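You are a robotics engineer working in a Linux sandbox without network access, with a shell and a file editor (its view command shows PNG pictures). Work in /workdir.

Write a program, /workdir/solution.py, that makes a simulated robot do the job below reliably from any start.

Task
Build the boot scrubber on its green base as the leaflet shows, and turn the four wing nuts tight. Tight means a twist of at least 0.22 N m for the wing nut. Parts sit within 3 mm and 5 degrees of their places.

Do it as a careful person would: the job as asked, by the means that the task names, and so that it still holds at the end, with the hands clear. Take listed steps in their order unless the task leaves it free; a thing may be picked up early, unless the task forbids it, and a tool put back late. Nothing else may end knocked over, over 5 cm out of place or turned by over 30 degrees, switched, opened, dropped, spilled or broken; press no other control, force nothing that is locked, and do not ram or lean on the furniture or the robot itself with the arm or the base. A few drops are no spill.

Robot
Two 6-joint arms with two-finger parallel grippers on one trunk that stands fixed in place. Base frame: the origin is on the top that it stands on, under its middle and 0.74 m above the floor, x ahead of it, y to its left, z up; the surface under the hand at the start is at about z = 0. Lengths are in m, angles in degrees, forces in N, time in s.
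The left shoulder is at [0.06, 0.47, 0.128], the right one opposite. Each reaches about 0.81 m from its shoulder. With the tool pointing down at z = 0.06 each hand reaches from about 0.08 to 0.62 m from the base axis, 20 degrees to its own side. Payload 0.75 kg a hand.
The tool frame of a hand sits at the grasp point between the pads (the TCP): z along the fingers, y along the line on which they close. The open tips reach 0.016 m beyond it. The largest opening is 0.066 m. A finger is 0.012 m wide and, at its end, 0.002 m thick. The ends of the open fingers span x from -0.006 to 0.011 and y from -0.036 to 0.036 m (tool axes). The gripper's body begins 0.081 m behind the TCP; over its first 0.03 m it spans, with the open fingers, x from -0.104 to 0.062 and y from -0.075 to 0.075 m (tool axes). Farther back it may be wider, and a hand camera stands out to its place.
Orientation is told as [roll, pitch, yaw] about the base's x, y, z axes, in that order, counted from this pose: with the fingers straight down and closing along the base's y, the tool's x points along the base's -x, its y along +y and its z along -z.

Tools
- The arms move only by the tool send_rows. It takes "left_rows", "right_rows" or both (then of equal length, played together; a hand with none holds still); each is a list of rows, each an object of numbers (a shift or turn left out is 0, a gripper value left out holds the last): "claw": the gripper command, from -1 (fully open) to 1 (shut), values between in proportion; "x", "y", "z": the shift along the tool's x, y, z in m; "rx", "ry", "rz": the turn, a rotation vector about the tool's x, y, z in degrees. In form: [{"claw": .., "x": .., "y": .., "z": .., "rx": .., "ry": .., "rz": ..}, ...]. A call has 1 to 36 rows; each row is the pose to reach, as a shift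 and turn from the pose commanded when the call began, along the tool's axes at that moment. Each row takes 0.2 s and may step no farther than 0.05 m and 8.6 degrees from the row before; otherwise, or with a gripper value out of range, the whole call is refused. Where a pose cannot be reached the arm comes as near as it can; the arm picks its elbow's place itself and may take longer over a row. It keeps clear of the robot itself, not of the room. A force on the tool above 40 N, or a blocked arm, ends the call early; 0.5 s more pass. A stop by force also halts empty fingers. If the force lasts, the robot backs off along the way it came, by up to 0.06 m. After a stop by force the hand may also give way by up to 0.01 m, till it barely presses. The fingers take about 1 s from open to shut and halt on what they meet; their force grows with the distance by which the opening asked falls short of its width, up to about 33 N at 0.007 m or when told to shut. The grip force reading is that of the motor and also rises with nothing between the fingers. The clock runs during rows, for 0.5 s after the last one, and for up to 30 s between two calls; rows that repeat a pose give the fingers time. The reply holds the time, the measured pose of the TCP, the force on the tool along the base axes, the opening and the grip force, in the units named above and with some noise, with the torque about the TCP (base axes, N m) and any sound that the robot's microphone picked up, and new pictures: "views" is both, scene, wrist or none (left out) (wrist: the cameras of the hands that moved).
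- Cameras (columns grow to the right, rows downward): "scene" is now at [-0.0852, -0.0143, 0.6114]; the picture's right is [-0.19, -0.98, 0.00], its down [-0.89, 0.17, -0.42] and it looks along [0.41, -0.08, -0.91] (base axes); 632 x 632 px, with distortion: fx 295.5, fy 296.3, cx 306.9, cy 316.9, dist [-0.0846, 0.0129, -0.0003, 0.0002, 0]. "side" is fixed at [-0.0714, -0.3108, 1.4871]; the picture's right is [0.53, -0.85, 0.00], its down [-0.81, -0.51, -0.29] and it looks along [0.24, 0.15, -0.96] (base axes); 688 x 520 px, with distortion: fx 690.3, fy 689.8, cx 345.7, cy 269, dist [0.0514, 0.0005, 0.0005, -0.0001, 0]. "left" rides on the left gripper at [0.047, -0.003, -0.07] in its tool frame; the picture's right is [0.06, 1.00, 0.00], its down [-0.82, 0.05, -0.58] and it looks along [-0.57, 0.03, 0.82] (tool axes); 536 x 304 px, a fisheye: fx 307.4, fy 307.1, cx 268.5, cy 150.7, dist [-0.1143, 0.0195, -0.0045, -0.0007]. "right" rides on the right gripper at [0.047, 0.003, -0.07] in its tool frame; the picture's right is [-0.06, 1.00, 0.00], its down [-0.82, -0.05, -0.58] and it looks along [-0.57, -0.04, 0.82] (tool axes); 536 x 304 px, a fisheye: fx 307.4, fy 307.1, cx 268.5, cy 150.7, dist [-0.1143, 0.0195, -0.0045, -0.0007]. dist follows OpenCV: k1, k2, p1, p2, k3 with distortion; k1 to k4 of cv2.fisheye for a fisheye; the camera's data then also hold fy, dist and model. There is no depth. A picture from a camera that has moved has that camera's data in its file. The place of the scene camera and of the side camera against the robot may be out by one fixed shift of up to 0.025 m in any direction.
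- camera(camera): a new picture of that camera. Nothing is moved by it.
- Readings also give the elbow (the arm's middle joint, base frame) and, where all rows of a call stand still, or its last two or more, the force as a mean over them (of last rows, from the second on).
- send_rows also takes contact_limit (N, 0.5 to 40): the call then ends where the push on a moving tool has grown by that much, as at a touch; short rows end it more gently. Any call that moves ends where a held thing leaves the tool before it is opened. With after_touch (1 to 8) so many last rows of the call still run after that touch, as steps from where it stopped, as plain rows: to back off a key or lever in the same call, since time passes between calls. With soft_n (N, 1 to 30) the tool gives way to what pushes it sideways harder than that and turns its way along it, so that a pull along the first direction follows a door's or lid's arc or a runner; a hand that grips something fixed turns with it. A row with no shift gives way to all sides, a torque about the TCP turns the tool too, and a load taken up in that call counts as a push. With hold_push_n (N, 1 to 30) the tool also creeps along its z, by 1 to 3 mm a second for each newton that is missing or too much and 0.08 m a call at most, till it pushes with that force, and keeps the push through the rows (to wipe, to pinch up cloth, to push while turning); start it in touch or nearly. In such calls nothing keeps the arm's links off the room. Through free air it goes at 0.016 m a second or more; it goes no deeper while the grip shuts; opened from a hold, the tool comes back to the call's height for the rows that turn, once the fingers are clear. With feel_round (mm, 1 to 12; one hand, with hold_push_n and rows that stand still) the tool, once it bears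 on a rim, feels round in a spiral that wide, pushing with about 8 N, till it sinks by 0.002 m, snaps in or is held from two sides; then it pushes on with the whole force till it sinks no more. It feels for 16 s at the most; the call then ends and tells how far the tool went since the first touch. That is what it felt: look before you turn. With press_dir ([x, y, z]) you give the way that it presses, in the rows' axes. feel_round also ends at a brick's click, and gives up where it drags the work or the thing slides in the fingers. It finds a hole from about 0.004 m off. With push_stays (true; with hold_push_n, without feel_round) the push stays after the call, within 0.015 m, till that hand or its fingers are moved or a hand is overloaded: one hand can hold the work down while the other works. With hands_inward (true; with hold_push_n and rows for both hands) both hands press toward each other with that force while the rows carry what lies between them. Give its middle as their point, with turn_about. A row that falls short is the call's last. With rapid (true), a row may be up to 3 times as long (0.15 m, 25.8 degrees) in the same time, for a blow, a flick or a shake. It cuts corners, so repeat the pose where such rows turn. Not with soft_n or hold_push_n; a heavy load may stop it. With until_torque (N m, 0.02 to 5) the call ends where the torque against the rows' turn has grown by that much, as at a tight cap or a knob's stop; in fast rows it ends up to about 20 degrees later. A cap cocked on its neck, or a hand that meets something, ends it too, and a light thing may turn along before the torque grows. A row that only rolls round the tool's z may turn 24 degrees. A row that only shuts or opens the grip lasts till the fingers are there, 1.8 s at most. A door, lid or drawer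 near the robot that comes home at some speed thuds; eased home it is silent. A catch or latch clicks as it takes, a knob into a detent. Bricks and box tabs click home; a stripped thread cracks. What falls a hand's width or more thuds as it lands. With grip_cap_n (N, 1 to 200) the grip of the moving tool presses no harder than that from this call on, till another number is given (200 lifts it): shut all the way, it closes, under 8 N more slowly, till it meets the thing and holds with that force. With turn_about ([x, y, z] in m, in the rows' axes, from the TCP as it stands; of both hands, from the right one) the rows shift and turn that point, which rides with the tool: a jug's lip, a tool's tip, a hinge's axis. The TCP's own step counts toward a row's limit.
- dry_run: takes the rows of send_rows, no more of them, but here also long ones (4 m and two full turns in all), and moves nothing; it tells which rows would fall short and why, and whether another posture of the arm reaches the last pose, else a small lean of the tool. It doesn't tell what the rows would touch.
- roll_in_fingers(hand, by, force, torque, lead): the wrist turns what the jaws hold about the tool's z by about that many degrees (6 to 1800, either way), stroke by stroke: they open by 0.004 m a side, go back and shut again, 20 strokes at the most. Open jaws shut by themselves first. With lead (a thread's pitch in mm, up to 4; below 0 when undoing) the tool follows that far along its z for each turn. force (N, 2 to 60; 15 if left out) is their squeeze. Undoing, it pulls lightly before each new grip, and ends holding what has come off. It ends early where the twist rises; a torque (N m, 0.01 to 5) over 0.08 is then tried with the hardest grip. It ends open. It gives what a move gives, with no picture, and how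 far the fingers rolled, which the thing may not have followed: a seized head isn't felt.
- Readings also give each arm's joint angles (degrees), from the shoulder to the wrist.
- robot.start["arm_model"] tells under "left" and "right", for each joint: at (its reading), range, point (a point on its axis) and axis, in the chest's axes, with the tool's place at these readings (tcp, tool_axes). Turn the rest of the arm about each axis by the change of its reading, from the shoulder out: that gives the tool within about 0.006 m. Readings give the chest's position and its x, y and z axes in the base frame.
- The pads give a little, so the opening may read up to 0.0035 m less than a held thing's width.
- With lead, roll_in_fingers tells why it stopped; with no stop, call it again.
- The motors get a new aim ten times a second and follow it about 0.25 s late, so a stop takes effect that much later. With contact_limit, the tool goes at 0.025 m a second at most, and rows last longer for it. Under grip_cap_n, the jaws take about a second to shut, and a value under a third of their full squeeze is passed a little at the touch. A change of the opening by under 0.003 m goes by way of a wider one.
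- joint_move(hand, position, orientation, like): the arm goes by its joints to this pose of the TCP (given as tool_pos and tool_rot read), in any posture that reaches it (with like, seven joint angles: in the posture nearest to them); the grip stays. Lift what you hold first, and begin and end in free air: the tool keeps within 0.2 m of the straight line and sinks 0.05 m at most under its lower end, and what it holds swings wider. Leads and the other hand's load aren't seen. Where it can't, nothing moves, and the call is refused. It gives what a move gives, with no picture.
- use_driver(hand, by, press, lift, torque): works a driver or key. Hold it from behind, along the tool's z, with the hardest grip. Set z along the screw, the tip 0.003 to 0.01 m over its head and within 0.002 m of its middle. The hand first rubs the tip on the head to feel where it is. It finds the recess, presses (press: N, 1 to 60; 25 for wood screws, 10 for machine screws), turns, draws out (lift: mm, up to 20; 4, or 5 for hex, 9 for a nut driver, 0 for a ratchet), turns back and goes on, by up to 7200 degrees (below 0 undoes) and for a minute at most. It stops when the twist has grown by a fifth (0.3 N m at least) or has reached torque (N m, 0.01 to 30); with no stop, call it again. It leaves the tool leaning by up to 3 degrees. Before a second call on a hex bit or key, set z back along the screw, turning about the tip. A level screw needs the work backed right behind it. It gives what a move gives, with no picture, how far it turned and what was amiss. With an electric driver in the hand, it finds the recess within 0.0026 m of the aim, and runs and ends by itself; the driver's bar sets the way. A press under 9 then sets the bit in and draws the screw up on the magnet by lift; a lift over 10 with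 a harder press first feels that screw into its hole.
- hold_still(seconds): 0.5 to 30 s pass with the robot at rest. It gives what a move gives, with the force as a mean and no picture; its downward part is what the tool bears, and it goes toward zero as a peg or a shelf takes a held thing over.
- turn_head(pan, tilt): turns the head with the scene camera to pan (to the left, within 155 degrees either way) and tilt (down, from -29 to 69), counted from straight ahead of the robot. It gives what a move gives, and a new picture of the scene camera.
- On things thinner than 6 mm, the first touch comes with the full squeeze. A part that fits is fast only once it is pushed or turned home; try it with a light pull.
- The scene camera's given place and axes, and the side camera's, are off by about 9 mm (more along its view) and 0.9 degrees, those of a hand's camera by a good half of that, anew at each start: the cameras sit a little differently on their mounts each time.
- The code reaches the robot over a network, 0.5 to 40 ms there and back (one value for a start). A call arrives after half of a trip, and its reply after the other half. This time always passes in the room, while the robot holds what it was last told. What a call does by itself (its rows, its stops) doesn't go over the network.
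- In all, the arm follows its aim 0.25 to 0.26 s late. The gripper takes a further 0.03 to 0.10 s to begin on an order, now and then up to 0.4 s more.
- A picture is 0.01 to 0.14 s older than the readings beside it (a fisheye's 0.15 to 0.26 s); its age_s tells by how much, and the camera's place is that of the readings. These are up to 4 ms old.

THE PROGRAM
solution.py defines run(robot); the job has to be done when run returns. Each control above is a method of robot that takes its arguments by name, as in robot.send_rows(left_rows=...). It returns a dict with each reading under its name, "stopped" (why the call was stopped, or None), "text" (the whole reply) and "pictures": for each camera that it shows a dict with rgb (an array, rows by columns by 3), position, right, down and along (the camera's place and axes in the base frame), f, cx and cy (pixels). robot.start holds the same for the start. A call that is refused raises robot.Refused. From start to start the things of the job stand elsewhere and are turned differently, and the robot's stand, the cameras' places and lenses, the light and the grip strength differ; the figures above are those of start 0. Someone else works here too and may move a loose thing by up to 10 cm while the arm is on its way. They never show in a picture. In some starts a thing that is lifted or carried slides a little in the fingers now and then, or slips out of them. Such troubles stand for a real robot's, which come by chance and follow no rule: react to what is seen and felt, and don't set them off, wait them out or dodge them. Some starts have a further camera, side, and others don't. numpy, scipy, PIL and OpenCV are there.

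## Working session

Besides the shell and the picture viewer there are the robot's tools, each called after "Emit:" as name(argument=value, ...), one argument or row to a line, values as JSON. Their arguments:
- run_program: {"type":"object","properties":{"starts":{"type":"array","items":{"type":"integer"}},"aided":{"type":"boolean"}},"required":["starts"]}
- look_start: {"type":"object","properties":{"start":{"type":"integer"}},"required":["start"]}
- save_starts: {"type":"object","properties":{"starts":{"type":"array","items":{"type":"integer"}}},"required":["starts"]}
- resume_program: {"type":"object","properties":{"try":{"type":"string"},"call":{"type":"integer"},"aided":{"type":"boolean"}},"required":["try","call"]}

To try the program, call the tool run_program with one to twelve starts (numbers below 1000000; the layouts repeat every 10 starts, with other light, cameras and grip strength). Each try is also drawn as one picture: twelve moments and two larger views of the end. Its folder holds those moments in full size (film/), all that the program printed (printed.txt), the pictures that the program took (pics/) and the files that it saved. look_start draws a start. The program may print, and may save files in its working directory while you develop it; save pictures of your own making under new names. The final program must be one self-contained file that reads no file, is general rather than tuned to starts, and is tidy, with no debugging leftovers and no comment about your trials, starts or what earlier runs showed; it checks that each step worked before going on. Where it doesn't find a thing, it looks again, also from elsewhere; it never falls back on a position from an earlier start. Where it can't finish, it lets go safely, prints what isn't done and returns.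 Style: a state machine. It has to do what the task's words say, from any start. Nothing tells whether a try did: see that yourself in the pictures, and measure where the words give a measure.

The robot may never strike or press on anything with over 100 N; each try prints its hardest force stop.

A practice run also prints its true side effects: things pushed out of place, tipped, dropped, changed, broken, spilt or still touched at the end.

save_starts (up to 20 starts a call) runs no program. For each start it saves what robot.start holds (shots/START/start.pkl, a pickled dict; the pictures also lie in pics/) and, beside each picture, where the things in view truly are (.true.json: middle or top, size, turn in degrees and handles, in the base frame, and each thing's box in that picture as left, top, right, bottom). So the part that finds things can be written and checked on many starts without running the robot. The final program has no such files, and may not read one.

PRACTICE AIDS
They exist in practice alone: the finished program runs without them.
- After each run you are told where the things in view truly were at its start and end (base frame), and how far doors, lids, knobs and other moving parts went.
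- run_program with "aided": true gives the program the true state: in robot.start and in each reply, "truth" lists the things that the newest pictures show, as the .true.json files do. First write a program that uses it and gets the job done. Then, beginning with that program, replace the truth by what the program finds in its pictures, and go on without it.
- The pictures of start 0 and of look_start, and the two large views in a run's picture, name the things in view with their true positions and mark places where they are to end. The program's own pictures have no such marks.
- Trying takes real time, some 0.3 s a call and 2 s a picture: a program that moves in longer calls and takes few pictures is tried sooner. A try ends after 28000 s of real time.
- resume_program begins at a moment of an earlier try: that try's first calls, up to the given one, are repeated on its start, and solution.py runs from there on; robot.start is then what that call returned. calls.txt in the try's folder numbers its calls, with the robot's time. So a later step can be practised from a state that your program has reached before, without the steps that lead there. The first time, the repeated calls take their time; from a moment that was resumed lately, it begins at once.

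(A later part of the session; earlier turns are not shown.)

```bash
cd /workdir; for s in 30 34 35 39; do echo "--- $s"; grep -E "^\[.*(== (inspect|search|recover|tighten|draw_near)|SETBACK|stock)" runs/020_start$s/log.txt | cut -c1-200 | awk 'NR<=200' | grep -n "" | awk -F: '$1>0' | sed -E 's/ c[0-9]+\]/]/' | cut -d: -f2- | grep -v "Traceback" | head -48; done
```

```text
--- 30
[51 118] stock sid(292,-336) sid(288,-440) red(230,273) red(395,87) bla(109,128) bla(487,-126) cov(235,-564) scr(258,366) scr(513,107) spa(587,-99) spa(395,-604) spa(474,-246) spa(421,-373) win(495
[51 118] == inspect right black sole brush seat 0 tilt 0 at [ 487. -126.    0.] 88 to [ 316. -217.]
[85 185] == inspect right red sole brush seat 1 tilt 16 at [395.  88.   0.] 56 to [ 315. -125.]
[91 206] SETBACK grasp Setback('the red sole brush has been moved') 
[91 206] == recover
[97 226] stock sid(294,-336) sid(290,-440) red(235,275) red(395,172) bla(111,128) cov(235,-564) scr(254,366) scr(513,109) spa(471,-244) spa(579,-99) spa(399,-608) spa(423,-374) win(495,-360) win(44
[97 226] == inspect left red sole brush seat None tilt 0 at [235. 276.   0.] 172 to [140.   0.]
[111 262] == inspect right red sole brush seat 0 tilt 0 at [140.   0.   0.] 112 to [ 316. -171.]
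[171 376] == inspect left black sole brush seat None tilt 0 at [111. 128.   0.] 165 to [140.   0.]
[187 416] == inspect right black sole brush seat 1 tilt 0 at [140.   0.   0.] 90 to [315. -79.]
[226 497] == inspect left red sole brush seat None tilt 0 at [395. 172.   0.] 53 to [140.   0.]
[244 544] == inspect right red sole brush seat 1 tilt 0 at [140.   0.   0.] 90 to [ 315. -125.]
[289 651] stock sid(292,-336) sid(292,-440) cov(230,-564) scr(513,111) scr(251,365) spa(581,-99) spa(399,-608) spa(474,-246) spa(421,-373) win(401,-538) win(443,-164) win(491,-360) win(695,-203)
[289 651] == inspect left scraper bar seat 0 tilt 16 at [251. 366.   0.] -175 to [ 247. -148.]
[301 679] SETBACK bring Setback('a pose is out of reach') 
[301 679] == recover
[311 708] stock sid(290,-336) sid(290,-440) cov(235,-564) scr(278,276) scr(513,111) spa(479,-248) spa(579,-99) spa(421,-372) spa(399,-608) win(325,265) win(299,291) win(279,311) win(259,331) win(3
[311 708] == inspect left scraper bar seat 0 tilt 16 at [513. 112.   0.] 89 to [ 247. -148.]
[323 741] SETBACK bring Setback('a pose is out of reach') 
[323 741] == recover
[335 775] stock sid(293,-336) sid(288,-440) cov(235,-564) scr(344,332) scr(396,298) spa(579,-99) spa(395,-604) spa(423,-372) spa(475,-246) win(255,303) win(295,252) win(335,232) win(345,200) win(3
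[335 775] == inspect left scraper bar seat 0 tilt 16 at [345. 333.   0.] -1 to [ 247. -148.]
[343 798] stock sid(294,-336) sid(286,-440) cov(235,-564) scr(392,297) scr(275,279) spa(471,-244) spa(581,-99) spa(423,-372) spa(395,-604) win(515,283) win(359,376) win(307,376) win(397,-538) win(
[343 798] == inspect left scraper bar seat 0 tilt 16 at [393. 297.   0.] -170 to [ 247. -148.]
[352 825] stock sid(294,-336) sid(290,-440) cov(232,-564) scr(279,279) spa(399,-608) spa(581,-99) spa(473,-246) spa(423,-374) win(399,-536) win(515,279) win(443,-164) win(315,372) win(383,372) win
[352 825] == inspect left scraper bar seat 0 tilt 16 at [279. 279.   0.] -45 to [ 247. -148.]
[363 848] SETBACK bring Setback('a pose is out of reach') 
[363 848] == recover
[374 874] stock sid(292,-336) sid(288,-440) cov(235,-564) scr(418,329) scr(197,227) spa(475,-246) spa(581,-99) spa(399,-608) spa(421,-372) win(443,-168) win(399,-536) win(243,172) win(223,220) win
[374 874] == inspect left scraper bar seat 0 tilt 16 at [419. 330.   0.] -22 to [ 247. -148.]
[383 895] SETBACK bring Setback('a pose is out of reach') 
[383 895] == recover
[393 920] stock sid(290,-336) sid(288,-440) cov(235,-564) scr(358,252) scr(197,223) spa(399,-608) spa(471,-244) spa(579,-99) spa(421,-372) win(427,220) win(403,244) win(339,307) win(379,267) win(4
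[393 920] == inspect left scraper bar seat None tilt 0 at [197. 224.   0.] 112 to [140.   0.]
[408 955] == inspect right scraper bar seat 1 tilt 0 at [140.   0.   0.] -90 to [ 383. -148.]
[449 1054] == inspect left scraper bar seat None tilt 0 at [358. 252.   0.] 135 to [140.   0.]
[465 1099] == inspect right scraper bar seat 0 tilt 0 at [140.   0.   0.] -90 to [ 247. -148.]
[508 1221] stock sid(291,-336) sid(288,-440) cov(235,-564) spa(471,-244) spa(583,-99) spa(397,-606) spa(421,-374) win(395,-536) win(719,-203) win(495,-360) win(427,220)
[508 1221] == inspect right spacer tube seat 2 tilt 0 at [ 471. -244.    0.] 0 to [ 384. -260.]
[541 1284] == inspect right spacer tube seat 1 tilt 0 at [ 397. -606.    0.] 0 to [247. -36.]
[577 1360] == inspect right spacer tube seat 0 tilt 0 at [ 421. -374.    0.] 0 to [ 248. -260.]
[584 1388] stock sid(290,-336) sid(289,-439) cov(235,-564) spa(583,-99) win(399,-536) win(719,-203) win(495,-360) win(427,220)
[584 1388] == inspect right spacer tube seat 0 tilt 16 at [ 583. -100.    0.] 0 to [ 248. -260.]
[616 1454] == search
[621 1471] stock sid(291,-336) sid(288,-440) cov(230,-624) cov(232,-564) win(495,-360) win(395,-536) win(716,-206) win(279,-676)
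[621 1471] == search
[627 1486] == search
[627 1486] SETBACK search Setback('no spacer tube is found that can be taken') 
--- 34
[51 128] stock sid(267,-225) sid(262,-124) red(285,448) red(243,315) bla(289,384) bla(111,132) cov(339,-339) cov(341,-400) scr(635,269) scr(449,363) spa(481,-370) spa(483,136) spa(499,-186) spa(585
[51 128] == inspect left red sole brush seat 1 tilt 0 at [285. 448.   0.] 172 to [322.  65.]
[82 183] == inspect left black sole brush seat 1 tilt 0 at [289. 384.   0.] 172 to [323. 111.]
[116 230] == inspect left red sole brush seat 0 tilt 0 at [243. 316.   0.] 0 to [321.  19.]
[155 304] == inspect left black sole brush seat 0 tilt 0 at [111. 132.   0.] 28 to [320. -27.]
[199 407] stock sid(267,-225) sid(262,-124) cov(331,-331) cov(339,-400) scr(633,269) scr(446,363) spa(480,133) spa(479,-368) spa(498,-187) spa(585,41) win(587,120) win(439,-444) win(643,307) win(6
[199 407] == inspect left scraper bar seat 0 tilt 0 at [446. 364.   0.] 94 to [253.  43.]
[234 480] == inspect left scraper bar seat None tilt 8 at [633. 269.   0.] 133 to [420. 300.]
[293 603] stock sid(267,-225) sid(258,-124) cov(331,-331) cov(339,-396) spa(479,133) spa(479,-368) spa(496,-185) spa(585,41) win(587,120) win(439,-444) win(475,-20) win(403,-144)
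[293 603] == inspect right spacer tube seat 2 tilt 0 at [ 496. -185.    0.] 0 to [387. -72.]
[328 666] == inspect left spacer tube seat 3 tilt 0 at [480. 134.   0.] 0 to [391. 152.]
[363 737] == inspect right spacer tube seat 0 tilt 0 at [ 479. -368.    0.] 0 to [251. -69.]
[394 788] == inspect left spacer tube seat None tilt 26 at [586.  41.   0.] 0 to [400. 275.]
[412 831] == inspect left spacer tube seat 1 tilt 0 at [400. 275.   0.] 0 to [255. 155.]
[454 915] stock sid(264,-124) sid(267,-223) cov(339,-396) cov(339,-339) win(587,120) win(439,-444) win(475,-20) win(403,-144)
[454 915] == inspect right side brush seat 0 tilt 0 at [ 268. -224.    0.] 164 to [319. -70.]
[496 997] == inspect right side brush seat None tilt 0 at [ 264. -124.    0.] 178 to [140.   0.]
[515 1050] == inspect left side brush seat 1 tilt 0 at [140.   0.   0.] 90 to [323. 154.]
[558 1161] stock cov(343,-339) cov(339,-396) win(587,120) win(435,-448) win(475,-22) win(403,-148)
[558 1161] == inspect right cover strip seat 0 tilt 0 at [ 339. -396.    0.] 177 to [319. -70.]
[591 1215] == inspect right cover strip seat None tilt 0 at [ 343. -340.    0.] 177 to [140.   0.]
[606 1251] == inspect left cover strip seat 1 tilt 0 at [140.   0.   0.] -90 to [323. 154.]
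[648 1346] stock win(587,120) win(475,-20) win(435,-448) win(407,-140)
[648 1346] == inspect right wing nut seat 0 tilt 0 at [ 435. -448.    0.] 102 to [251. -69.]
[685 1418] == recover
[699 1463] stock win(587,122) win(475,-20) win(407,-144) win(280,-174)
[699 1463] == inspect right wing nut seat 0 tilt 0 at [ 280. -175.    0.] 45 to [251. -69.]
[704 1477] == inspect right wing nut seat None tilt 8 at [ 407. -144.    0.] 171 to [140.   0.]
[736 1536] == recover
[750 1582] stock win(587,120) win(475,-20) win(259,-180)
[750 1582] == inspect right wing nut seat 0 tilt 0 at [ 259. -180.    0.] 171 to [251. -69.]
[787 1655] == recover
[801 1703] stock win(587,120) win(475,-22) win(239,-136) win(240,-174)
[801 1703] == inspect right wing nut seat 0 tilt 0 at [ 240. -175.    0.] 68 to [251. -69.]
[806 1716] == inspect right wing nut seat None tilt 8 at [475. -22.   0.] 0 to [140.   0.]
[823 1756] == inspect right wing nut seat 0 tilt 0 at [140.   0.   0.] 90 to [251. -69.]
[858 1816] == recover
[872 1864] stock win(587,120) win(235,-136) win(140,-99)
[872 1864] == inspect right wing nut seat 0 tilt 0 at [ 140. -100.    0.] 68 to [251. -69.]
[929 1992] == recover
[943 2041] stock win(585,120) win(243,-140) win(140,-99)
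[943 2041] == inspect right wing nut seat 0 tilt 0 at [ 140. -100.    0.] 68 to [251. -69.]
[981 2121] == recover
[995 2169] stock win(587,120) win(243,-140) win(140,-99)
[995 2169] == inspect right wing nut seat 0 tilt 0 at [ 140. -100.    0.] 68 to [251. -69.]
[1057 2297] == recover
[1060 2308] SETBACK lay_down Setback('the right arm was stopped on its way') 
[1060 2308] == recover
--- 35
[51 132] stock sid(386,-228) sid(292,-124) red(251,299) red(353,511) bla(151,232) bla(226,384) cov(199,-300) cov(183,-244) scr(550,362) scr(460,355) spa(484,72) spa(513,-75) spa(535,28) spa(588,87)
[51 132] == inspect left black sole brush seat 1 tilt 0 at [227. 384.   0.] 14 to [317. 124.]
[83 190] == inspect left red sole brush seat 1 tilt 0 at [353. 512.   0.] 49 to [317.  78.]
[117 260] == inspect left red sole brush seat 0 tilt 0 at [251. 300.   0.] 7 to [317.  32.]
[130 286] SETBACK align Setback('the red sole brush is not seen in the fingers') 
[130 286] == recover
[142 324] stock sid(388,-228) sid(294,-124) red(143,103) bla(163,232) cov(183,-244) cov(203,-300) scr(558,359) scr(468,351) spa(482,71) spa(511,-75) spa(535,28) spa(589,86) win(575,303) win(589,354
[142 324] == inspect left red sole brush seat 0 tilt 0 at [143. 104.   0.] 105 to [317.  32.]
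[175 385] == inspect left black sole brush seat 0 tilt 0 at [163. 232.   0.] 172 to [318. -14.]
[218 482] stock sid(386,-228) sid(288,-124) cov(199,-300) cov(183,-244) scr(557,360) scr(468,355) spa(484,72) spa(511,-77) spa(533,26) spa(589,87) win(571,298) win(583,344) win(597,396) win(479,13
[218 482] == inspect left scraper bar seat 0 tilt 0 at [469. 356.   0.] 87 to [249.  54.]
[249 546] == inspect left scraper bar seat 1 tilt 0 at [557. 360.   0.] 75 to [385.  55.]
[289 631] stock sid(386,-228) sid(292,-124) cov(183,-244) cov(201,-300) spa(484,72) spa(509,-75) spa(533,28) spa(589,87) win(475,128) win(403,-460) win(475,-136) win(571,298)
[289 631] == inspect left spacer tube seat 3 tilt 0 at [484.  73.   0.] 0 to [385. 167.]
[324 708] == inspect right spacer tube seat 0 tilt 8 at [509. -76.   0.] 0 to [250. -58.]
[362 783] == inspect left spacer tube seat 1 tilt 16 at [533.  28.   0.] 0 to [249. 166.]
[397 852] == inspect left spacer tube seat None tilt 26 at [589.  88.   0.] 0 to [140.   0.]
[417 918] == inspect right spacer tube seat 2 tilt 0 at [140.   0.   0.] 158 to [386. -57.]
[431 957] SETBACK grasp Setback('the fingers did not get down') 
[431 957] == recover
[440 983] stock sid(386,-228) sid(292,-124) cov(183,-244) cov(201,-300) spa(140,3) win(475,124) win(391,-456) win(479,-140) win(571,298)
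[440 983] == inspect right spacer tube seat 2 tilt 0 at [140.   3.   0.] 0 to [386. -57.]
[450 1008] SETBACK grasp Setback('the fingers did not get down') 
[450 1008] == recover
[459 1034] stock sid(386,-228) sid(292,-124) cov(183,-244) cov(199,-300) spa(139,4) win(403,-460) win(474,128) win(479,-136) win(571,298)
[459 1034] == inspect right spacer tube seat 2 tilt 0 at [139.   4.   0.] 0 to [386. -57.]
[500 1133] stock sid(386,-228) sid(302,-128) cov(183,-244) cov(199,-300) win(399,-458) win(475,-136) win(471,128) win(571,298)
[500 1133] == inspect right side brush seat 0 tilt 0 at [ 386. -228.    0.] -175 to [318. -57.]
[536 1202] == inspect right side brush seat None tilt 0 at [ 302. -128.    0.] 175 to [140.   0.]
[548 1243] SETBACK grasp Setback('the side brush has slipped out') 
[548 1243] == recover
[555 1263] stock sid(270,-124) cov(183,-244) cov(199,-300) win(391,-456) win(475,128) win(475,-136) win(571,298)
[555 1263] == inspect right side brush seat None tilt 8 at [ 270. -124.    0.] 175 to [140.   0.]
[571 1310] == inspect left side brush seat 1 tilt 0 at [140.   0.   0.] -90 to [317. 166.]
[618 1434] stock cov(183,-244) cov(203,-300) win(399,-456) win(475,124) win(475,-144) win(571,298)
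[618 1434] == inspect right cover strip seat 0 tilt 0 at [ 203. -300.    0.] 17 to [318. -57.]
[649 1484] == inspect right cover strip seat None tilt 0 at [ 183. -244.    0.] 17 to [140.   0.]
[663 1518] == inspect left cover strip seat 1 tilt 0 at [140.   0.   0.] 90 to [317. 166.]
[705 1616] stock win(399,-456) win(475,-136) win(475,128) win(571,298)
[705 1616] == inspect right wing nut seat 2 tilt 0 at [ 475. -136.    0.] 9 to [386. -57.]
[794 1838] == tighten
[813 1858] == inspect left wing nut seat 3 tilt 0 at [475. 128.   0.] 0 to [385. 167.]
[850 1939] == recover
[864 1987] stock win(395,-464) win(387,279) win(571,298)
[864 1987] == inspect left wing nut seat 3 tilt 0 at [387. 280.   0.] 179 to [385. 167.]
[953 2218] == tighten
[969 2236] == inspect right wing nut seat 0 tilt 0 at [ 395. -464.    0.] 145 to [250. -58.]
[995 2285] == recover
--- 39
[50 122] stock sid(270,-255) sid(335,-156) red(279,504) red(247,315) bla(317,406) bla(335,248) cov(309,-388) cov(311,-327) scr(461,379) scr(603,324) spa(257,-448) spa(590,61) spa(466,16) win(503,59
[50 122] == inspect left black sole brush seat 1 tilt 0 at [317. 406.   0.] 0 to [316. 120.]
[84 181] == inspect left black sole brush seat 0 tilt 0 at [335. 248.   0.] 172 to [316. -18.]
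[120 246] == inspect left red sole brush seat 1 tilt 0 at [247. 316.   0.] 4 to [316.  74.]
[150 290] == inspect left red sole brush seat 0 tilt 0 at [279. 504.   0.] 140 to [316.  28.]
[194 392] stock sid(270,-255) sid(335,-156) cov(311,-388) cov(311,-327) scr(461,379) scr(603,324) spa(256,-446) spa(466,12) spa(593,61) win(503,59) win(607,432) win(495,107) win(583,224) win(458,-
[194 392] == inspect left scraper bar seat 0 tilt 0 at [461. 380.   0.] 89 to [248.  51.]
[234 471] == inspect left scraper bar seat 1 tilt 0 at [604. 325.   0.] 82 to [384.  51.]
[277 572] stock sid(270,-255) sid(333,-156) cov(309,-327) cov(299,-380) spa(257,-446) spa(466,12) spa(590,60) win(503,59) win(495,107) win(466,-132) win(339,-484)
[277 572] == inspect right spacer tube seat 2 tilt 0 at [ 257. -446.    0.] 0 to [384. -61.]
[310 635] == inspect left spacer tube seat 1 tilt 8 at [467.  12.   0.] 0 to [248. 163.]
[347 708] == inspect left spacer tube seat None tilt 26 at [590.  61.   0.] 0 to [400. 275.]
[354 735] stock sid(335,-156) sid(266,-255) cov(309,-327) cov(309,-388) win(466,-132) win(495,107) win(339,-484) win(499,63)
[354 735] == search
[359 750] stock sid(335,-156) sid(267,-254) cov(311,-388) cov(309,-327) win(503,59) win(495,107) win(335,-484) win(462,-136)
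[359 750] == search
[361 756] == inspect right spacer tube seat 0 tilt 0 at [460. -61.   0.] 0 to [248. -61.]
[395 828] == search
[400 846] stock sid(331,-156) sid(266,-255) cov(309,-327) cov(299,-380) win(503,59) win(491,107) win(335,-484) win(462,-136)
[400 846] == search
[408 863] == search
[408 863] SETBACK search Setback('no spacer tube is found that can be taken') 
[408 863] == recover
[415 883] stock sid(270,-255) sid(331,-156) cov(309,-327) cov(299,-380) spa(591,60) win(503,59) win(495,111) win(339,-484) win(462,-132)
[415 883] == inspect left spacer tube seat None tilt 26 at [591.  61.   0.] 0 to [400. 275.]
[431 922] == inspect left spacer tube seat 3 tilt 0 at [400. 275.   0.] 0 to [384. 163.]
[471 1004] stock sid(335,-156) sid(270,-255) cov(311,-388) cov(311,-327) win(503,59) win(499,111) win(466,-136) win(335,-484)
[471 1004] == inspect right side brush seat 0 tilt 0 at [ 335. -156.    0.] 0 to [316. -61.]
[504 1068] == inspect right side brush seat None tilt 0 at [ 271. -256.    0.] -7 to [140.   0.]
[518 1102] == inspect left side brush seat 1 tilt 0 at [140.   0.   0.] 90 to [316. 163.]
[563 1208] stock cov(309,-327) cov(299,-380) win(503,59) win(495,107) win(335,-484) win(462,-136)
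[563 1208] == inspect right cover strip seat 0 tilt 0 at [ 299. -380.   14.] 0 to [316. -61.]
[597 1265] == inspect right cover strip seat None tilt 0 at [ 309. -328.    0.] 0 to [140.   0.]
[614 1304] == inspect left cover strip seat 1 tilt 0 at [140.   0.   0.] 90 to [316. 163.]
[657 1401] stock win(503,59) win(331,-480) win(495,109) win(462,-136)
[657 1401] == inspect right wing nut seat 0 tilt 0 at [ 331. -480.    0.] 9 to [248. -61.]
[686 1468] == recover
[701 1519] stock win(503,59) win(495,107) win(220,-174) win(462,-136)
[701 1519] == inspect right wing nut seat 0 tilt 0 at [ 220. -175.    0.] 68 to [248. -61.]
[705 1530] == inspect right wing nut seat 0 tilt 0 at [ 463. -136.    0.] 9 to [248. -61.]
[787 1719] == recover
[801 1768] stock win(503,59) win(263,-172) win(499,107)
[801 1768] == inspect left wing nut seat 3 tilt 0 at [499. 108.   0.] 162 to [384. 163.]
[829 1822] == recover
[843 1870] stock win(507,59) win(259,-176) win(367,275)
[843 1870] == inspect left wing nut seat 3 tilt 0 at [367. 276.   0.] 179 to [384. 163.]
[871 1925] == recover
[884 1971] stock win(499,59) win(259,-172) win(363,275)
```

```bash
cd /workdir/runs/020_start39; sed -n 755,790p log.txt | cut -c1-230; ls d66[0-9]* d67[0-9]* d68[0-5]* d81[0-9]* d82[0-9]*; cat ../../dev/mont.py
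```

```text
[647 1372 c37]      open l 32.0 -> 32.0
[647 1372 c37] == verify
[648 1374 c37]      glide l z 165.9 err [ 1.  -1.2  0.3  0.1  0.1  0.1] F [0.1, -0.1, -3.0] o 32.0 
[650 1374 c37]    fit d650_9_verify.jpg 108/120 85/91 8/11 84/93 15/17 23/25 | 0.6 0.2 0.2 1.0 0.0 -0.0 | -0.3 -0.3 1.5 -0.0 0.0 -0.2 | -0.3 -0.3 -0.4 0.1 -0.1 -0.0
[650 1374 c37] == choose
[657 1401 c37] stock win(503,59) win(331,-480) win(495,109) win(462,-136)
[657 1401 c38] == inspect right wing nut seat 0 tilt 0 at [ 331. -480.    0.] 9 to [248. -61.]
[658 1406 c38]   go_and_see r True
[659 1406 c38]    fit d659_0_pinpoint.jpg 36/73 | 0.2 -0.1 -0.1 -0.0 -0.0 -1.2
[659 1406 c38]   pinpoint True [ 332.4 -482.1   -0.1] 4.8
[659 1406 c38] == grasp right wing nut seat 0 tilt 0 at [ 332. -482.   -0.] 5 to [248. -61.]
[661 1411 c38]    fit d661_1_still_there.jpg 33/81 | -0.3 0.3 -0.0 -0.0 -0.0 -0.0
[661 1411 c38]   still_there True
[662 1412 c38]      glide r z 58.9 err [0.8 0.6 1.  0.  0.1 0.3] F [0.5, -0.8, 0.7] o 30.9 
[663 1415 c38]      glide r z 23.9 err [ 0.1 -0.  -0.1 -0.  -0.1 -0.4] F [0.5, 0.8, 2.8] o 30.9 
[664 1417 c38]      glide r z 18.9 err [ 0.8 -0.  -0.8  0.  -0.  -0.4] F [0.5, 0.8, 1.6] o 30.9 
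[665 1418 c38]      open r 0.0 -> 16.1
[666 1420 c38]      glide r z 82.8 err [-1.4  0.4 -2.1  0.1  0.3  0.5] F [-1.2, 0.7, -2.9] o 16.1 
[666 1420 c38] == bring
[670 1443 c38]   go_and_see l True
[670 1443 c38] == align
[672 1443 c38]    fit d672_2_measure_held.jpg 11/23 108/113 | -0.9 -0.3 -0.7 0.0 -0.1 -0.0
[672 1443 c39]    fit d672_3_measure_held.jpg 49/85 15/24 1/5 38/39 9/24 107/113 | -0.0 -0.2 0.2 0.0 0.0 -0.0 | 0.3 -0.2 0.2 -0.0 2.4 1.7 | -0.1 0.0 -0.1 0.0 -0.0 0.0
[672 1443 c39]   held 0.56 True from target [-1.1 -0.3 31.7 -1.6  0.3  0. ] in hand [ -1.4   1.3  -0.5  -0.7   1.9 -30.3]
[673 1445 c39]      glide r z 161.5 err [-1.7  0.7 -0.3  0.  -0.   0.1] F [1.5, 5.9, 1.2] o 16.1 
[674 1446 c39]      glide r z 151.9 err [-0.9 -0.4 -0.7  0.   0.2  0.1] F [0.5, 1.0, 1.2] o 16.1 
[676 1446 c39]    fit d676_4_measure_held.jpg 12/23 107/113 | -1.0 -0.3 -0.7 0.0 -0.1 0.0
[676 1446 c39]    fit d676_5_measure_held.jpg 52/86 14/24 1/3 38/39 12/24 107/113 | -0.0 -0.3 0.6 0.0 0.0 -0.0 | 0.5 0.1 -0.3 0.0 1.6 0.2 | -0.1 -0.0 -0.1 -0.0 0.0 0.0
[676 1446 c39]   held 0.58 True from target [-0.8 -1.1 20.8  0.8 -1.2 -0. ] in hand [ -0.6   1.1  -0.3  -1.1   0.2 -30.1]
[676 1446 c39] == insert
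[677 1448 c39]      glide r z 147.2 err [-0.4  1.3 -0.1  0.  -0.2  0. ] F [-3.4, -4.6, -2.2] o 16.1 
[678 1450 c39]      glide r z 144.2 err [-0.2  0.3  0.6 -0.1  0.2  0. ] F [1.3, 2.3, 0.8] o 16.1 
[679 1452 c39]      glide r z 136.7 err [ 0.2  0.5  2.9  0.3  0.2 -0. ] F [-2.1, 1.1, 4.5] o 15.6 
[681 1452 c39]    fit d681_6_measure_held.jpg 12/19 106/112 | -0.9 -0.3 -0.8 -0.0 -0.1 -0.0
[681 1452 c39]    fit d681_7_measure_held.jpg 60/98 14/22 1/1 34/34 11/19 103/112 | 0.1 -0.2 0.8 -0.0 -0.0 -0.0 | -0.0 0.3 -0.7 0.0 -1.5 4.2 | -0.1 0.0 -0.1 -0.0 0.0 0.0
[681 1452 c39]   held 0.60 True from target [-0.3 -0.7  9.2 -0.6  1.4 -0. ] in hand [ -0.7   1.1  -0.2  -0.6   1.8 -25.9]
d661_1_still_there.jpg
d672_2_measure_held.jpg
d672_3_measure_held.jpg
d676_4_measure_held.jpg
d676_5_measure_held.jpg
d681_6_measure_held.jpg
d681_7_measure_held.jpg
d818_6_measure_held.jpg
d818_7_measure_held.jpg
d822_8_measure_held.jpg
d822_9_measure_held.jpg
d827_0_measure_held.jpg
d827_1_measure_held.jpg
d829_2_measure_held.jpg
d829_3_measure_held.jpg
import sys,cv2,numpy as np
def mont(ims,out,cols=2,scale=1.0,rot=False,labels=None):
    L=[]
    for k,im in enumerate(ims):
        name=None
        if isinstance(im,str): name=im.split('/')[-1]; im=cv2.imread(im)
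        if rot: im=im[::-1,::-1]
        im=cv2.resize(np.ascontiguousarray(im),None,fx=scale,fy=scale,interpolation=cv2.INTER_CUBIC if scale>1 else cv2.INTER_AREA)
        if labels: name=labels[k]
        if name: cv2.putText(im,name,(3,14),0,0.45,(0,255,255),1)
        L.append(im)
    h=max(i.shape[0] for i in L); w=max(i.shape[1] for i in L)
    rows=(len(L)+cols-1)//cols
    M=np.zeros((rows*h,cols*w,3),np.uint8)
    for k,i in enumerate(L): M[k//cols*h:k//cols*h+i.shape[0],k%cols*w:k%cols*w+i.shape[1]]=i
    cv2.imwrite(out,M)
if __name__=='__main__':
    a=sys.argv
    mont(a[5:],a[1],int(a[2]),float(a[3]),a[4]=='r')
```

```bash
cd /workdir/runs/020_start39; python3 - <<'E'
import cv2,numpy as np,glob
def c(f,i=0):
    im=cv2.imread(glob.glob(f+'*')[0]); return im[:,i*804:(i+1)*804]
ims=[c('d659_0'),c('d661_1'),c('d672_3'),c('d818_7'),c('d822_9'),c('d827_1')]
cv2.imwrite('/workdir/v/a.jpg',np.vstack([np.hstack(ims[i:i+2]) for i in (0,2,4)]))
E
ls pics | head -5; ls pics | wc -l; sed -n 985,1003p log.txt | cut -c1-200
```

```text
000_left.json
000_left.png
000_right.json
000_right.png
000_scene.json
760
[808 1788 c46]      glide l z 24.0 err [-0.8  0.1  1.7 -0.1 -0.   0.1] F [1.2, -0.2, 1.2] o 30.9 
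[809 1789 c46]      glide l z 19.0 err [-2.   1.1 -1.8  0.4  0.7  0.2] F [-5.8, 4.8, 0.6] o 30.9 
[810 1791 c46]      glide l z 19.0 err [ 0.7 -0.5  1.1 -0.2 -0.2 -0.1] F [4.0, -3.0, -2.3] o 30.9 
[811 1792 c46]      glide l z 19.0 err [-0.2  0.6 -1.9 -0.1 -0.1  0.1] F [4.2, -2.6, -1.5] o 30.9 
[812 1793 c46]      open l 0.0 -> 16.1
[813 1796 c46]      glide l z 82.2 err [ 0.4  0.1 -0.2  0.2  0.2 -0.1] F [2.4, -2.5, -1.8] o 16.1 
[813 1796 c46] == bring
[816 1812 c47]   go_and_see r True
[816 1812 c47] == align
[818 1812 c47]    fit d818_6_measure_held.jpg 20/25 79/81 | -0.5 -1.2 -0.3 0.2 -0.1 -0.1
[818 1812 c47]    fit d818_7_measure_held.jpg 60/95 22/28 12/20 121/147 20/25 79/81 | 1.2 -0.8 -0.5 0.1 0.1 -0.1 | -0.0 0.1 0.3 -0.1 3.0 1.2 | -0.1 -0.0 -0.0 -0.0 -0.0 0.0
[818 1812 c47]   held 0.65 True from target [ 1.6 -3.7 37.4  0.1  0.1  0. ] in hand [  1.3   0.3  -2.1  -0.4   1.  -14.9]
[819 1814 c47]      glide l z 165.8 err [ 1.1 -1.4  3.3 -0.4 -0.3 -0. ] F [3.6, -4.8, 1.6] o 15.9 
[820 1816 c47]      glide l z 150.3 err [ 0.4 -0.5  0.5 -0.3 -0.2  0. ] F [-0.1, -0.7, 1.7] o 15.9 
[822 1816 c47]    fit d822_8_measure_held.jpg 20/25 74/83 | -0.4 -1.2 -0.3 0.1 -0.1 -0.1
[822 1816 c47]    fit d822_9_measure_held.jpg 48/90 14/28 6/16 138/152 21/25 76/83 | 0.9 -1.9 -0.2 0.0 0.0 -0.1 | 0.2 0.3 -0.8 0.0 -1.1 1.4 | -0.1 -0.1 -0.0 -0.0 -0.0 0.0
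[822 1816 c47]   held 0.51 True from target [ 1.6 -0.1 22.  -3.3 -0.3  0. ] in hand [  1.2   2.   -1.2  -0.7  -2.  -17.5]
[822 1816 c47] == insert
[823 1818 c47]      glide l z 146.4 err [-1.9  0.4 -2.8  0.4  0.4 -0.2] F [-3.6, 3.8, -1.1] o 15.9 
```

View /workdir/v/a.jpg

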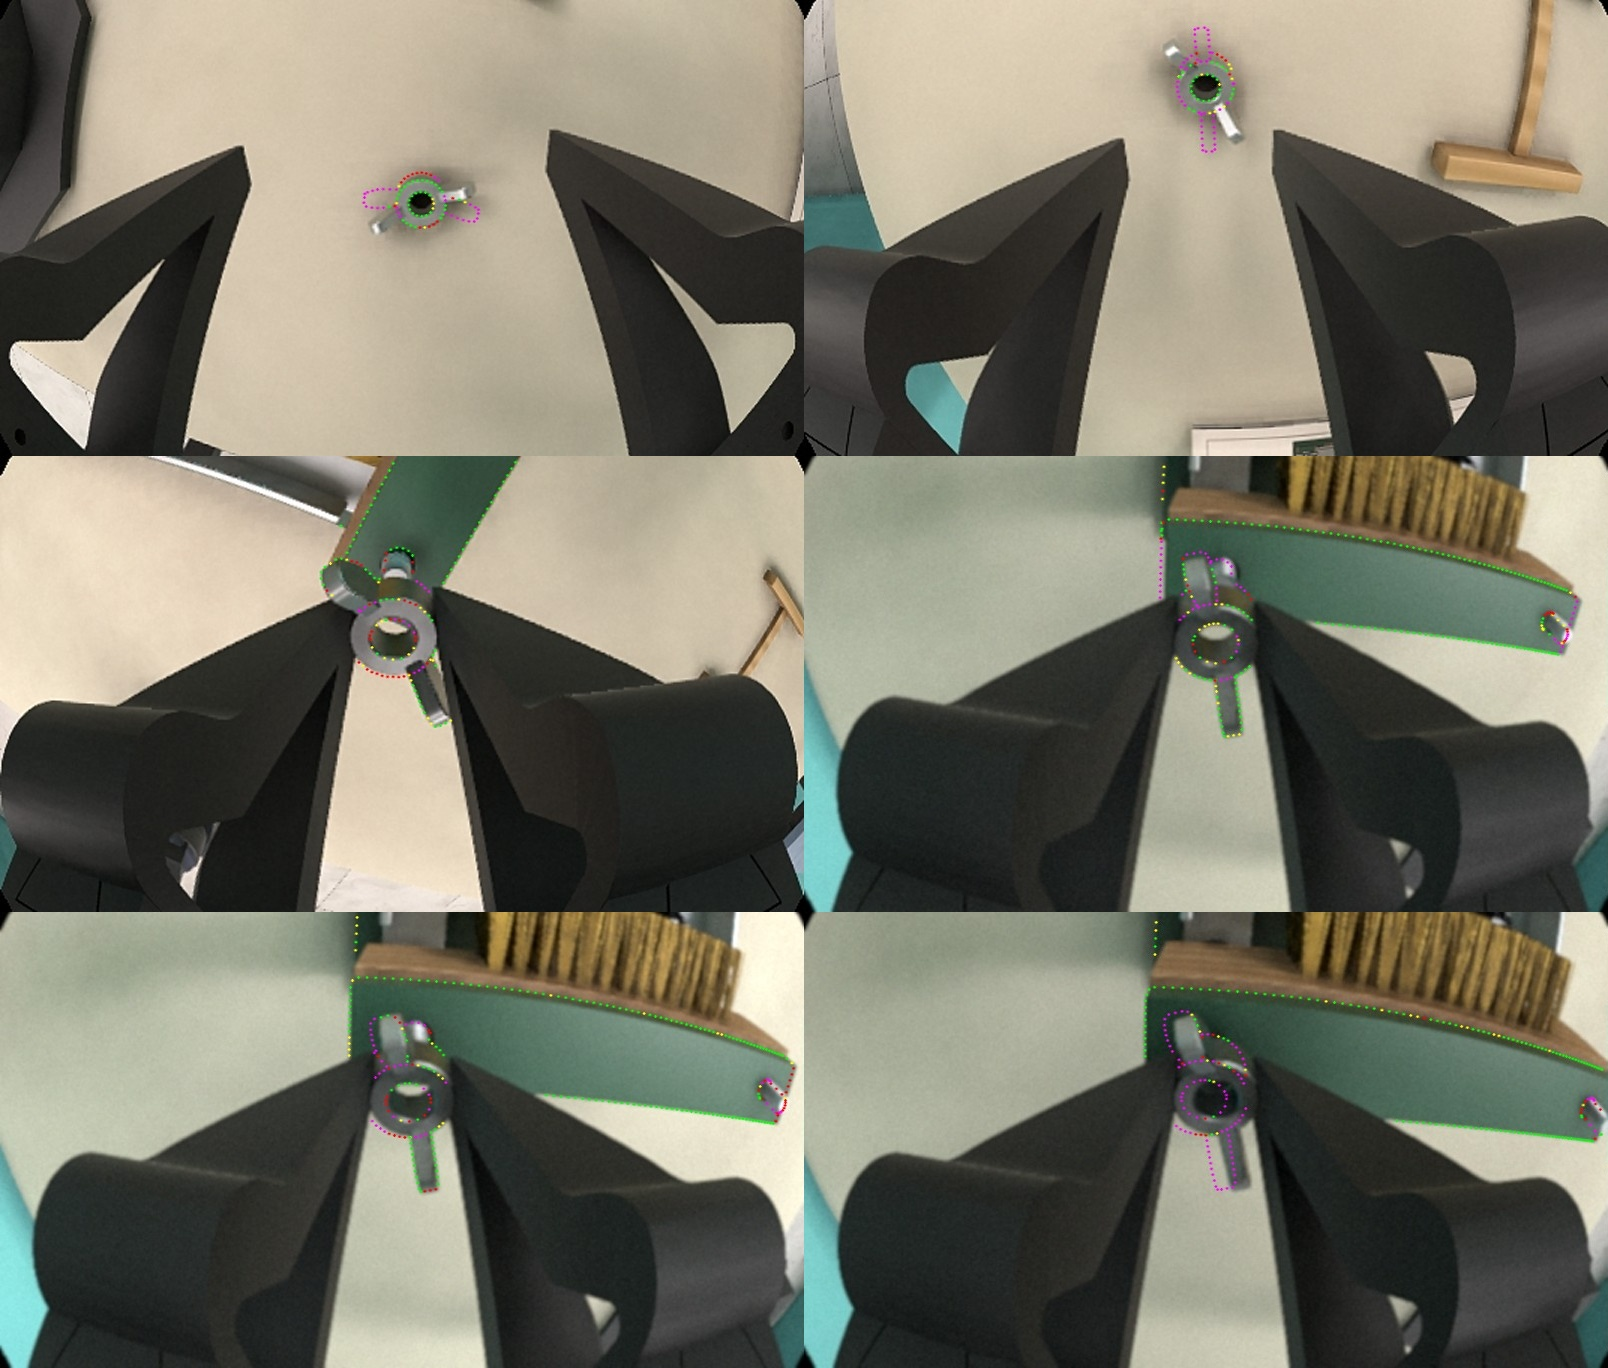

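```bash
cd /workdir/runs; grep -n -E "== (start_nut|run_down|tighten|verify)|torque|!!" 020_start35/log.txt | awk -F'[[ ]' '$2>700' | cut -c1-150 | sed -E 's/ c[0-9]+\]/]/' | head -90
```

```text
858:[735 1678] == start_nut
861:[739 1689] == run_down
864:[743 1699]     torque 0.1 J6 88.7 z 8.5 o 16.3 F [0.6, 2.1, -5.2]
869:[749 1714]     torque 0.09 J6 88.8 z 8.5 o 16.3 F [3.7, 6.3, -0.6]
874:[755 1727]     torque 0.11 J6 89.1 z 7.5 o 16.3 F [1.5, 2.1, -5.1]
878:[760 1741]     torque 0.09 J6 88.7 z 6.0 o 16.3 F [4.3, 6.6, 0.3]
882:[765 1755]     torque 0.09 J6 89.1 z 5.7 o 15.4 F [3.9, 5.0, 0.0]
886:[770 1768]     torque 0.13 J6 88.6 z 7.6 o 15.4 F [3.4, 6.1, 1.1]
891:[776 1782]     torque 0.07 J6 88.6 z 2.6 o 15.4 F [5.7, 8.0, -1.2]
895:[781 1796]     torque 0.11 J6 89.1 z 3.1 o 15.4 F [4.2, 6.2, -0.5]
899:[786 1811]     torque 0.11 J6 88.9 z 5.1 o 15.4 F [1.4, 3.7, -0.7]
902:[790 1823]     torque 0.08 J6 88.9 z 2.9 o 15.4 F [3.7, 6.3, 1.3]
905:[794 1838] !! send_rows stopped in row 26 (right hand): the torque grew by the amount asked; the commanded pose is {} []
906:[794 1838]     torque -0.12 J6 87.5 z 2.2 o 15.4 F [-0.2, 0.7, 1.0]
907:[794 1838] == tighten
908:[795 1840]     torque 0.36 J6 89.5 z 2.1 o 15.7 F [2.8, 4.5, -0.3]
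909:[796 1841]     torque 0.32 J6 93.3 z 2.1 o 15.7 F [-0.3, -0.7, 3.4]
910:[797 1842]     torque 0.32 J6 96.7 z 2.0 o 16.0 F [-0.5, 0.2, 3.3]
911:[798 1843]     torque 0.25 J6 100.2 z 2.0 o 16.3 F [0.5, 1.6, -0.9]
912:[799 1844]     torque 0.36 J6 103.8 z 2.0 o 16.3 F [-0.1, 0.1, 2.8]
913:[800 1845]     torque 0.43 J6 106.9 z 1.9 o 16.3 F [1.0, 3.2, 0.8]
914:[801 1846]     torque 0.48 J6 110.2 z 1.9 o 16.6 F [-0.2, 0.2, 5.0]
915:[802 1848]     torque 0.31 J6 110.8 z 1.9 o 16.6 F [2.2, 2.8, 6.3]
916:[803 1849]     torque 0.51 J6 113.7 z 2.0 o 16.6 F [-2.2, -2.2, -0.5]
917:[804 1850]     torque 0.31 J6 114.0 z 2.0 o 16.6 F [-2.3, -1.5, 0.1]
918:[805 1851]     torque 0.61 J6 117.0 z 2.0 o 16.6 F [-0.7, -0.6, 4.5]
919:[806 1852]     torque 0.4 J6 117.5 z 2.0 o 16.6 F [-0.2, 0.9, 3.7]
920:[807 1853]     torque 0.65 J6 120.5 z 2.0 o 16.6 F [-0.8, -0.4, 3.0]
921:[808 1854]     torque 0.46 J6 120.9 z 2.0 o 16.6 F [0.5, 0.5, 3.3]
923:[809 1856] == verify
972:[850 1939] == start_nut
1053:[899 2062] == start_nut
1056:[903 2074] == run_down
1059:[907 2084]     torque 0.13 J6 89.5 z 7.2 o 16.3 F [1.7, -1.3, 1.0]
1063:[912 2098]     torque 0.11 J6 89.1 z 6.5 o 16.3 F [2.1, -2.1, -1.1]
1066:[916 2110]     torque 0.12 J6 89.0 z 6.2 o 16.3 F [-0.2, -0.9, 0.2]
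1069:[920 2123]     torque 0.1 J6 88.8 z 5.6 o 16.3 F [0.7, -1.1, -0.3]
1072:[924 2135]     torque 0.1 J6 89.1 z 5.2 o 16.3 F [2.5, -3.2, 0.8]
1075:[928 2148]     torque 0.14 J6 89.0 z 4.0 o 16.3 F [2.2, -3.5, 0.4]
1078:[932 2161]     torque 0.11 J6 88.6 z 4.3 o 16.3 F [1.3, -1.5, 0.1]
1081:[936 2173]     torque 0.12 J6 89.0 z 3.6 o 16.3 F [2.4, -4.0, 0.1]
1084:[940 2185]     torque 0.1 J6 89.3 z 2.8 o 16.0 F [1.7, -1.7, -1.0]
1088:[945 2198]     torque 0.11 J6 89.0 z 2.2 o 15.4 F [3.5, -2.6, 1.7]
1091:[949 2210]     torque 0.14 J6 88.7 z 1.1 o 15.4 F [3.9, -2.7, 1.2]
1094:[953 2218] !! send_rows stopped in row 6 (left hand): the torque grew by the amount asked; the commanded pose is n {} []
1095:[953 2218]     torque -0.1 J6 -53.6 z 1.6 o 15.4 F [2.5, -2.4, 3.6]
1096:[953 2218] == tighten
1097:[954 2220]     torque 0.23 J6 -51.2 z 1.5 o 15.7 F [1.2, -1.4, 4.3]
1098:[955 2221]     torque 0.39 J6 -47.5 z 1.5 o 15.7 F [-3.8, 3.1, 5.2]
1099:[956 2222]     torque 0.4 J6 -44.1 z 1.3 o 16.0 F [-4.7, 3.9, 1.2]
1100:[957 2223]     torque 0.45 J6 -40.6 z 1.3 o 16.0 F [-4.9, 4.1, 1.6]
1101:[958 2224]     torque 0.45 J6 -37.1 z 1.2 o 16.3 F [-3.1, 1.3, 3.5]
1102:[959 2225]     torque 0.5 J6 -34.0 z 1.2 o 16.3 F [-5.0, 4.0, 2.6]
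1103:[960 2226]     torque 0.35 J6 -33.7 z 1.2 o 16.3 F [-4.8, 4.9, 3.6]
1104:[961 2228]     torque 0.54 J6 -30.9 z 1.2 o 16.6 F [-4.3, 2.4, 4.5]
1105:[962 2229]     torque 0.4 J6 -30.6 z 1.2 o 16.6 F [-3.6, 2.5, 3.7]
1106:[963 2230]     torque 0.56 J6 -27.3 z 1.4 o 16.6 F [-3.3, 2.7, 5.2]
1107:[964 2231]     torque 0.47 J6 -27.0 z 1.4 o 16.6 F [-3.3, 2.1, 4.3]
1109:[965 2233] == verify
1148:[995 2285] == start_nut
1300:[1084 2514] == start_nut
1303:[1088 2528] == run_down
1416:[1174 2779] == start_nut
1485:[1223 2924] !! send_rows stopped in row 11 (left hand): the force on the tool changed by as much as was asked; the  {} []
1539:[1268 3016] == start_nut
1567:[1269 3019] !! send_rows stopped in row 10 (left hand): the force on the tool changed by as much as was asked; the  {} []
```

```bash
cd /workdir/runs; grep -n "!!" 020_start30/log.txt | cut -c1-220 | head -60; grep -n "!!" 020_start34/log.txt 020_start33/log.txt | cut -c1-250
```

```text
1035:[917 2159 c54] !! send_rows stopped in row 26 (right hand): the torque grew by the amount asked; the commanded pose is {} []
1282:[1103 2602 c62] !! send_rows stopped in row 25 (right hand): the torque grew by the amount asked; the commanded pose is {} []
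1630:[1344 3178 c76] !! send_rows stopped in row 13 (right hand): the force on the tool passed its limit at 43 N (the readin {'stops so far': '1, the hardest at 43 N'} []
1636:[1347 3186 c76] !! send_rows  {'stops so far': '1, the hardest at 43 N'} []
1638:[1348 3191 c76] !! send_rows  {'stops so far': '1, the hardest at 43 N'} []
1672:[1351 3194 c77] !! send_rows  {'stops so far': '1, the hardest at 43 N'} []
1675:[1352 3202 c77] !! send_rows  {'stops so far': '1, the hardest at 43 N'} []
1676:[1353 3209 c77] !! send_rows  {'stops so far': '1, the hardest at 43 N'} []
1677:[1354 3210 c77] !! joint_move  {'stops so far': '1, the hardest at 43 N'} []
1678:[1355 3218 c77] !! send_rows  {'stops so far': '1, the hardest at 43 N'} []
1679:[1356 3219 c77] !! send_rows  {'stops so far': '1, the hardest at 43 N'} []
1680:[1357 3222 c77] !! send_rows  {'stops so far': '1, the hardest at 43 N'} []
1682:[1358 3224 c77] !! send_rows  {'stops so far': '1, the hardest at 43 N'} []
1684:[1359 3225 c77] !! send_rows  {'stops so far': '1, the hardest at 43 N'} []
1686:[1360 3227 c77] !! send_rows  {'stops so far': '1, the hardest at 43 N'} []
1689:[1361 3235 c77] !! send_rows  {'stops so far': '1, the hardest at 43 N'} []
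1690:[1362 3238 c77] !! send_rows  {'stops so far': '1, the hardest at 43 N'} []
1691:[1363 3240 c77] !! turn_head  {'stops so far': '1, the hardest at 43 N'} []
1692:[1364 3241 c77] !! turn_head  {'stops so far': '1, the hardest at 43 N'} []
1693:[1365 3243 c77] !! turn_head  {'stops so far': '1, the hardest at 43 N'} []
1696:[1366 3251 c77] !! send_rows  {'stops so far': '1, the hardest at 43 N'} []
1697:[1367 3257 c77] !! send_rows  {'stops so far': '1, the hardest at 43 N'} []
1702:[1369 3262 c78] !! send_rows  {'stops so far': '1, the hardest at 43 N'} []
1705:[1371 3264 c78] !! send_rows  {'stops so far': '1, the hardest at 43 N'} []
1707:[1372 3265 c78] !! send_rows  {'stops so far': '1, the hardest at 43 N'} []
1709:[1373 3268 c78] !! send_rows  {'stops so far': '1, the hardest at 43 N'} []
1711:[1374 3270 c78] !! send_rows  {'stops so far': '1, the hardest at 43 N'} []
1713:[1375 3271 c78] !! send_rows  {'stops so far': '1, the hardest at 43 N'} []
1715:[1376 3274 c78] !! send_rows  {'stops so far': '1, the hardest at 43 N'} []
1718:[1377 3282 c78] !! send_rows  {'stops so far': '1, the hardest at 43 N'} []
1719:[1378 3283 c78] !! send_rows  {'stops so far': '1, the hardest at 43 N'} []
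1720:[1379 3291 c78] !! send_rows  {'stops so far': '1, the hardest at 43 N'} []
1721:[1380 3298 c78] !! send_rows  {'stops so far': '1, the hardest at 43 N'} []
1727:[1383 3300 c78] !! send_rows  {'stops so far': '1, the hardest at 43 N'} []
1729:[1384 3302 c78] !! send_rows  {'stops so far': '1, the hardest at 43 N'} []
1735:[1387 3304 c79] !! send_rows  {'stops so far': '1, the hardest at 43 N'} []
1737:[1388 3307 c79] !! send_rows  {'stops so far': '1, the hardest at 43 N'} []
1739:[1389 3310 c79] !! send_rows  {'stops so far': '1, the hardest at 43 N'} []
1741:[1390 3312 c79] !! send_rows  {'stops so far': '1, the hardest at 43 N'} []
1743:[1391 3315 c79] !! send_rows stopped in row 10 (right hand): the force on the tool passed its limit at 41 N (the readin {'stops so far': '2, the hardest at 43 N'} []
1745:[1392 3318 c79] !! send_rows stopped in row 14 (right hand): the force on the tool passed its limit at 42 N (the readin {'stops so far': '3, the hardest at 43 N'} []
1751:[1395 3319 c79] !! send_rows stopped in row 4 (right hand): the force on the tool passed its limit at 41 N (the reading {'stops so far': '4, the hardest at 43 N'} []
1753:[1396 3323 c79] !! send_rows stopped in row 15 (right hand): the force on the tool passed its limit at 42 N (the readin {'stops so far': '5, the hardest at 43 N'} []
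1787:[1399 3325 c79] !! send_rows  {'stops so far': '5, the hardest at 43 N'} []
1790:[1400 3333 c79] !! send_rows  {'stops so far': '5, the hardest at 43 N'} []
1791:[1401 3340 c80] !! send_rows  {'stops so far': '5, the hardest at 43 N'} []
1792:[1402 3341 c80] !! joint_move  {'stops so far': '5, the hardest at 43 N'} []
1793:[1403 3349 c80] !! send_rows  {'stops so far': '5, the hardest at 43 N'} []
1794:[1404 3350 c80] !! send_rows  {'stops so far': '5, the hardest at 43 N'} []
1795:[1405 3353 c80] !! send_rows  {'stops so far': '5, the hardest at 43 N'} []
1797:[1406 3355 c80] !! send_rows  {'stops so far': '5, the hardest at 43 N'} []
1799:[1407 3356 c80] !! send_rows  {'stops so far': '5, the hardest at 43 N'} []
1801:[1408 3358 c80] !! send_rows  {'stops so far': '5, the hardest at 43 N'} []
1804:[1409 3366 c80] !! send_rows  {'stops so far': '5, the hardest at 43 N'} []
1805:[1410 3369 c80] !! send_rows  {'stops so far': '5, the hardest at 43 N'} []
1806:[1411 3370 c80] !! turn_head  {'stops so far': '5, the hardest at 43 N'} []
1807:[1412 3372 c80] !! turn_head  {'stops so far': '5, the hardest at 43 N'} []
1808:[1413 3374 c80] !! turn_head  {'stops so far': '5, the hardest at 43 N'} []
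1811:[1414 3382 c80] !! send_rows  {'stops so far': '5, the hardest at 43 N'} []
1812:[1415 3388 c80] !! send_rows  {'stops so far': '5, the hardest at 43 N'} []
020_start34/log.txt:311:[272 549 c15] !! send_rows stopped in row 12 (left hand): the force on the tool changed by as much as was asked; the  {} []
020_start34/log.txt:1424:[1060 2308 c62] !! send_rows stopped in row 23 (right hand): the force on the tool passed its limit at 40 N (the readin {'stops so far': '1, the hardest at 40 N'} []
020_start34/log.txt:1427:[1061 2310 c62] !! send_rows  {'stops so far': '1, the hardest at 40 N'} []
020_start34/log.txt:1430:[1062 2311 c62] !! joint_move  {'stops so far': '1, the hardest at 40 N'} []
020_start34/log.txt:1431:[1063 2313 c62] !! send_rows  {'stops so far': '1, the hardest at 40 N'} []
020_start34/log.txt:1432:[1064 2317 c62] !! send_rows  {'stops so far': '1, the hardest at 40 N'} []
020_start34/log.txt:1434:[1065 2318 c62] !! send_rows  {'stops so far': '1, the hardest at 40 N'} []
020_start34/log.txt:1436:[1066 2319 c62] !! send_rows  {'stops so far': '1, the hardest at 40 N'} []
020_start34/log.txt:1438:[1067 2322 c62] !! send_rows  {'stops so far': '1, the hardest at 40 N'} []
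020_start34/log.txt:1441:[1068 2330 c62] !! send_rows  {'stops so far': '1, the hardest at 40 N'} []
020_start34/log.txt:1442:[1069 2333 c62] !! send_rows  {'stops so far': '1, the hardest at 40 N'} []
020_start34/log.txt:1443:[1070 2341 c62] !! send_rows  {'stops so far': '1, the hardest at 40 N'} []
020_start34/log.txt:1444:[1071 2343 c62] !! send_rows  {'stops so far': '1, the hardest at 40 N'} []
020_start34/log.txt:1445:[1072 2345 c62] !! turn_head  {'stops so far': '1, the hardest at 40 N'} []
020_start34/log.txt:1446:[1073 2346 c62] !! turn_head  {'stops so far': '1, the hardest at 40 N'} []
020_start34/log.txt:1447:[1074 2348 c62] !! turn_head  {'stops so far': '1, the hardest at 40 N'} []
020_start34/log.txt:1450:[1075 2356 c63] !! send_rows  {'stops so far': '1, the hardest at 40 N'} []
020_start34/log.txt:1451:[1076 2361 c63] !! send_rows  {'stops so far': '1, the hardest at 40 N'} []
020_start34/log.txt:1456:[1078 2366 c63] !! send_rows  {'stops so far': '1, the hardest at 40 N'} []
020_start34/log.txt:1462:[1080 2367 c63] !! send_rows  {'stops so far': '1, the hardest at 40 N'} []
020_start34/log.txt:1464:[1081 2375 c63] !! send_rows  {'stops so far': '1, the hardest at 40 N'} []
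020_start34/log.txt:1465:[1082 2380 c63] !! send_rows  {'stops so far': '1, the hardest at 40 N'} []
020_start33/log.txt:177:[162 316 c8] !! send_rows stopped in row 9 (left hand): the held thing left the tool; the commanded pose is now the  {} []
```

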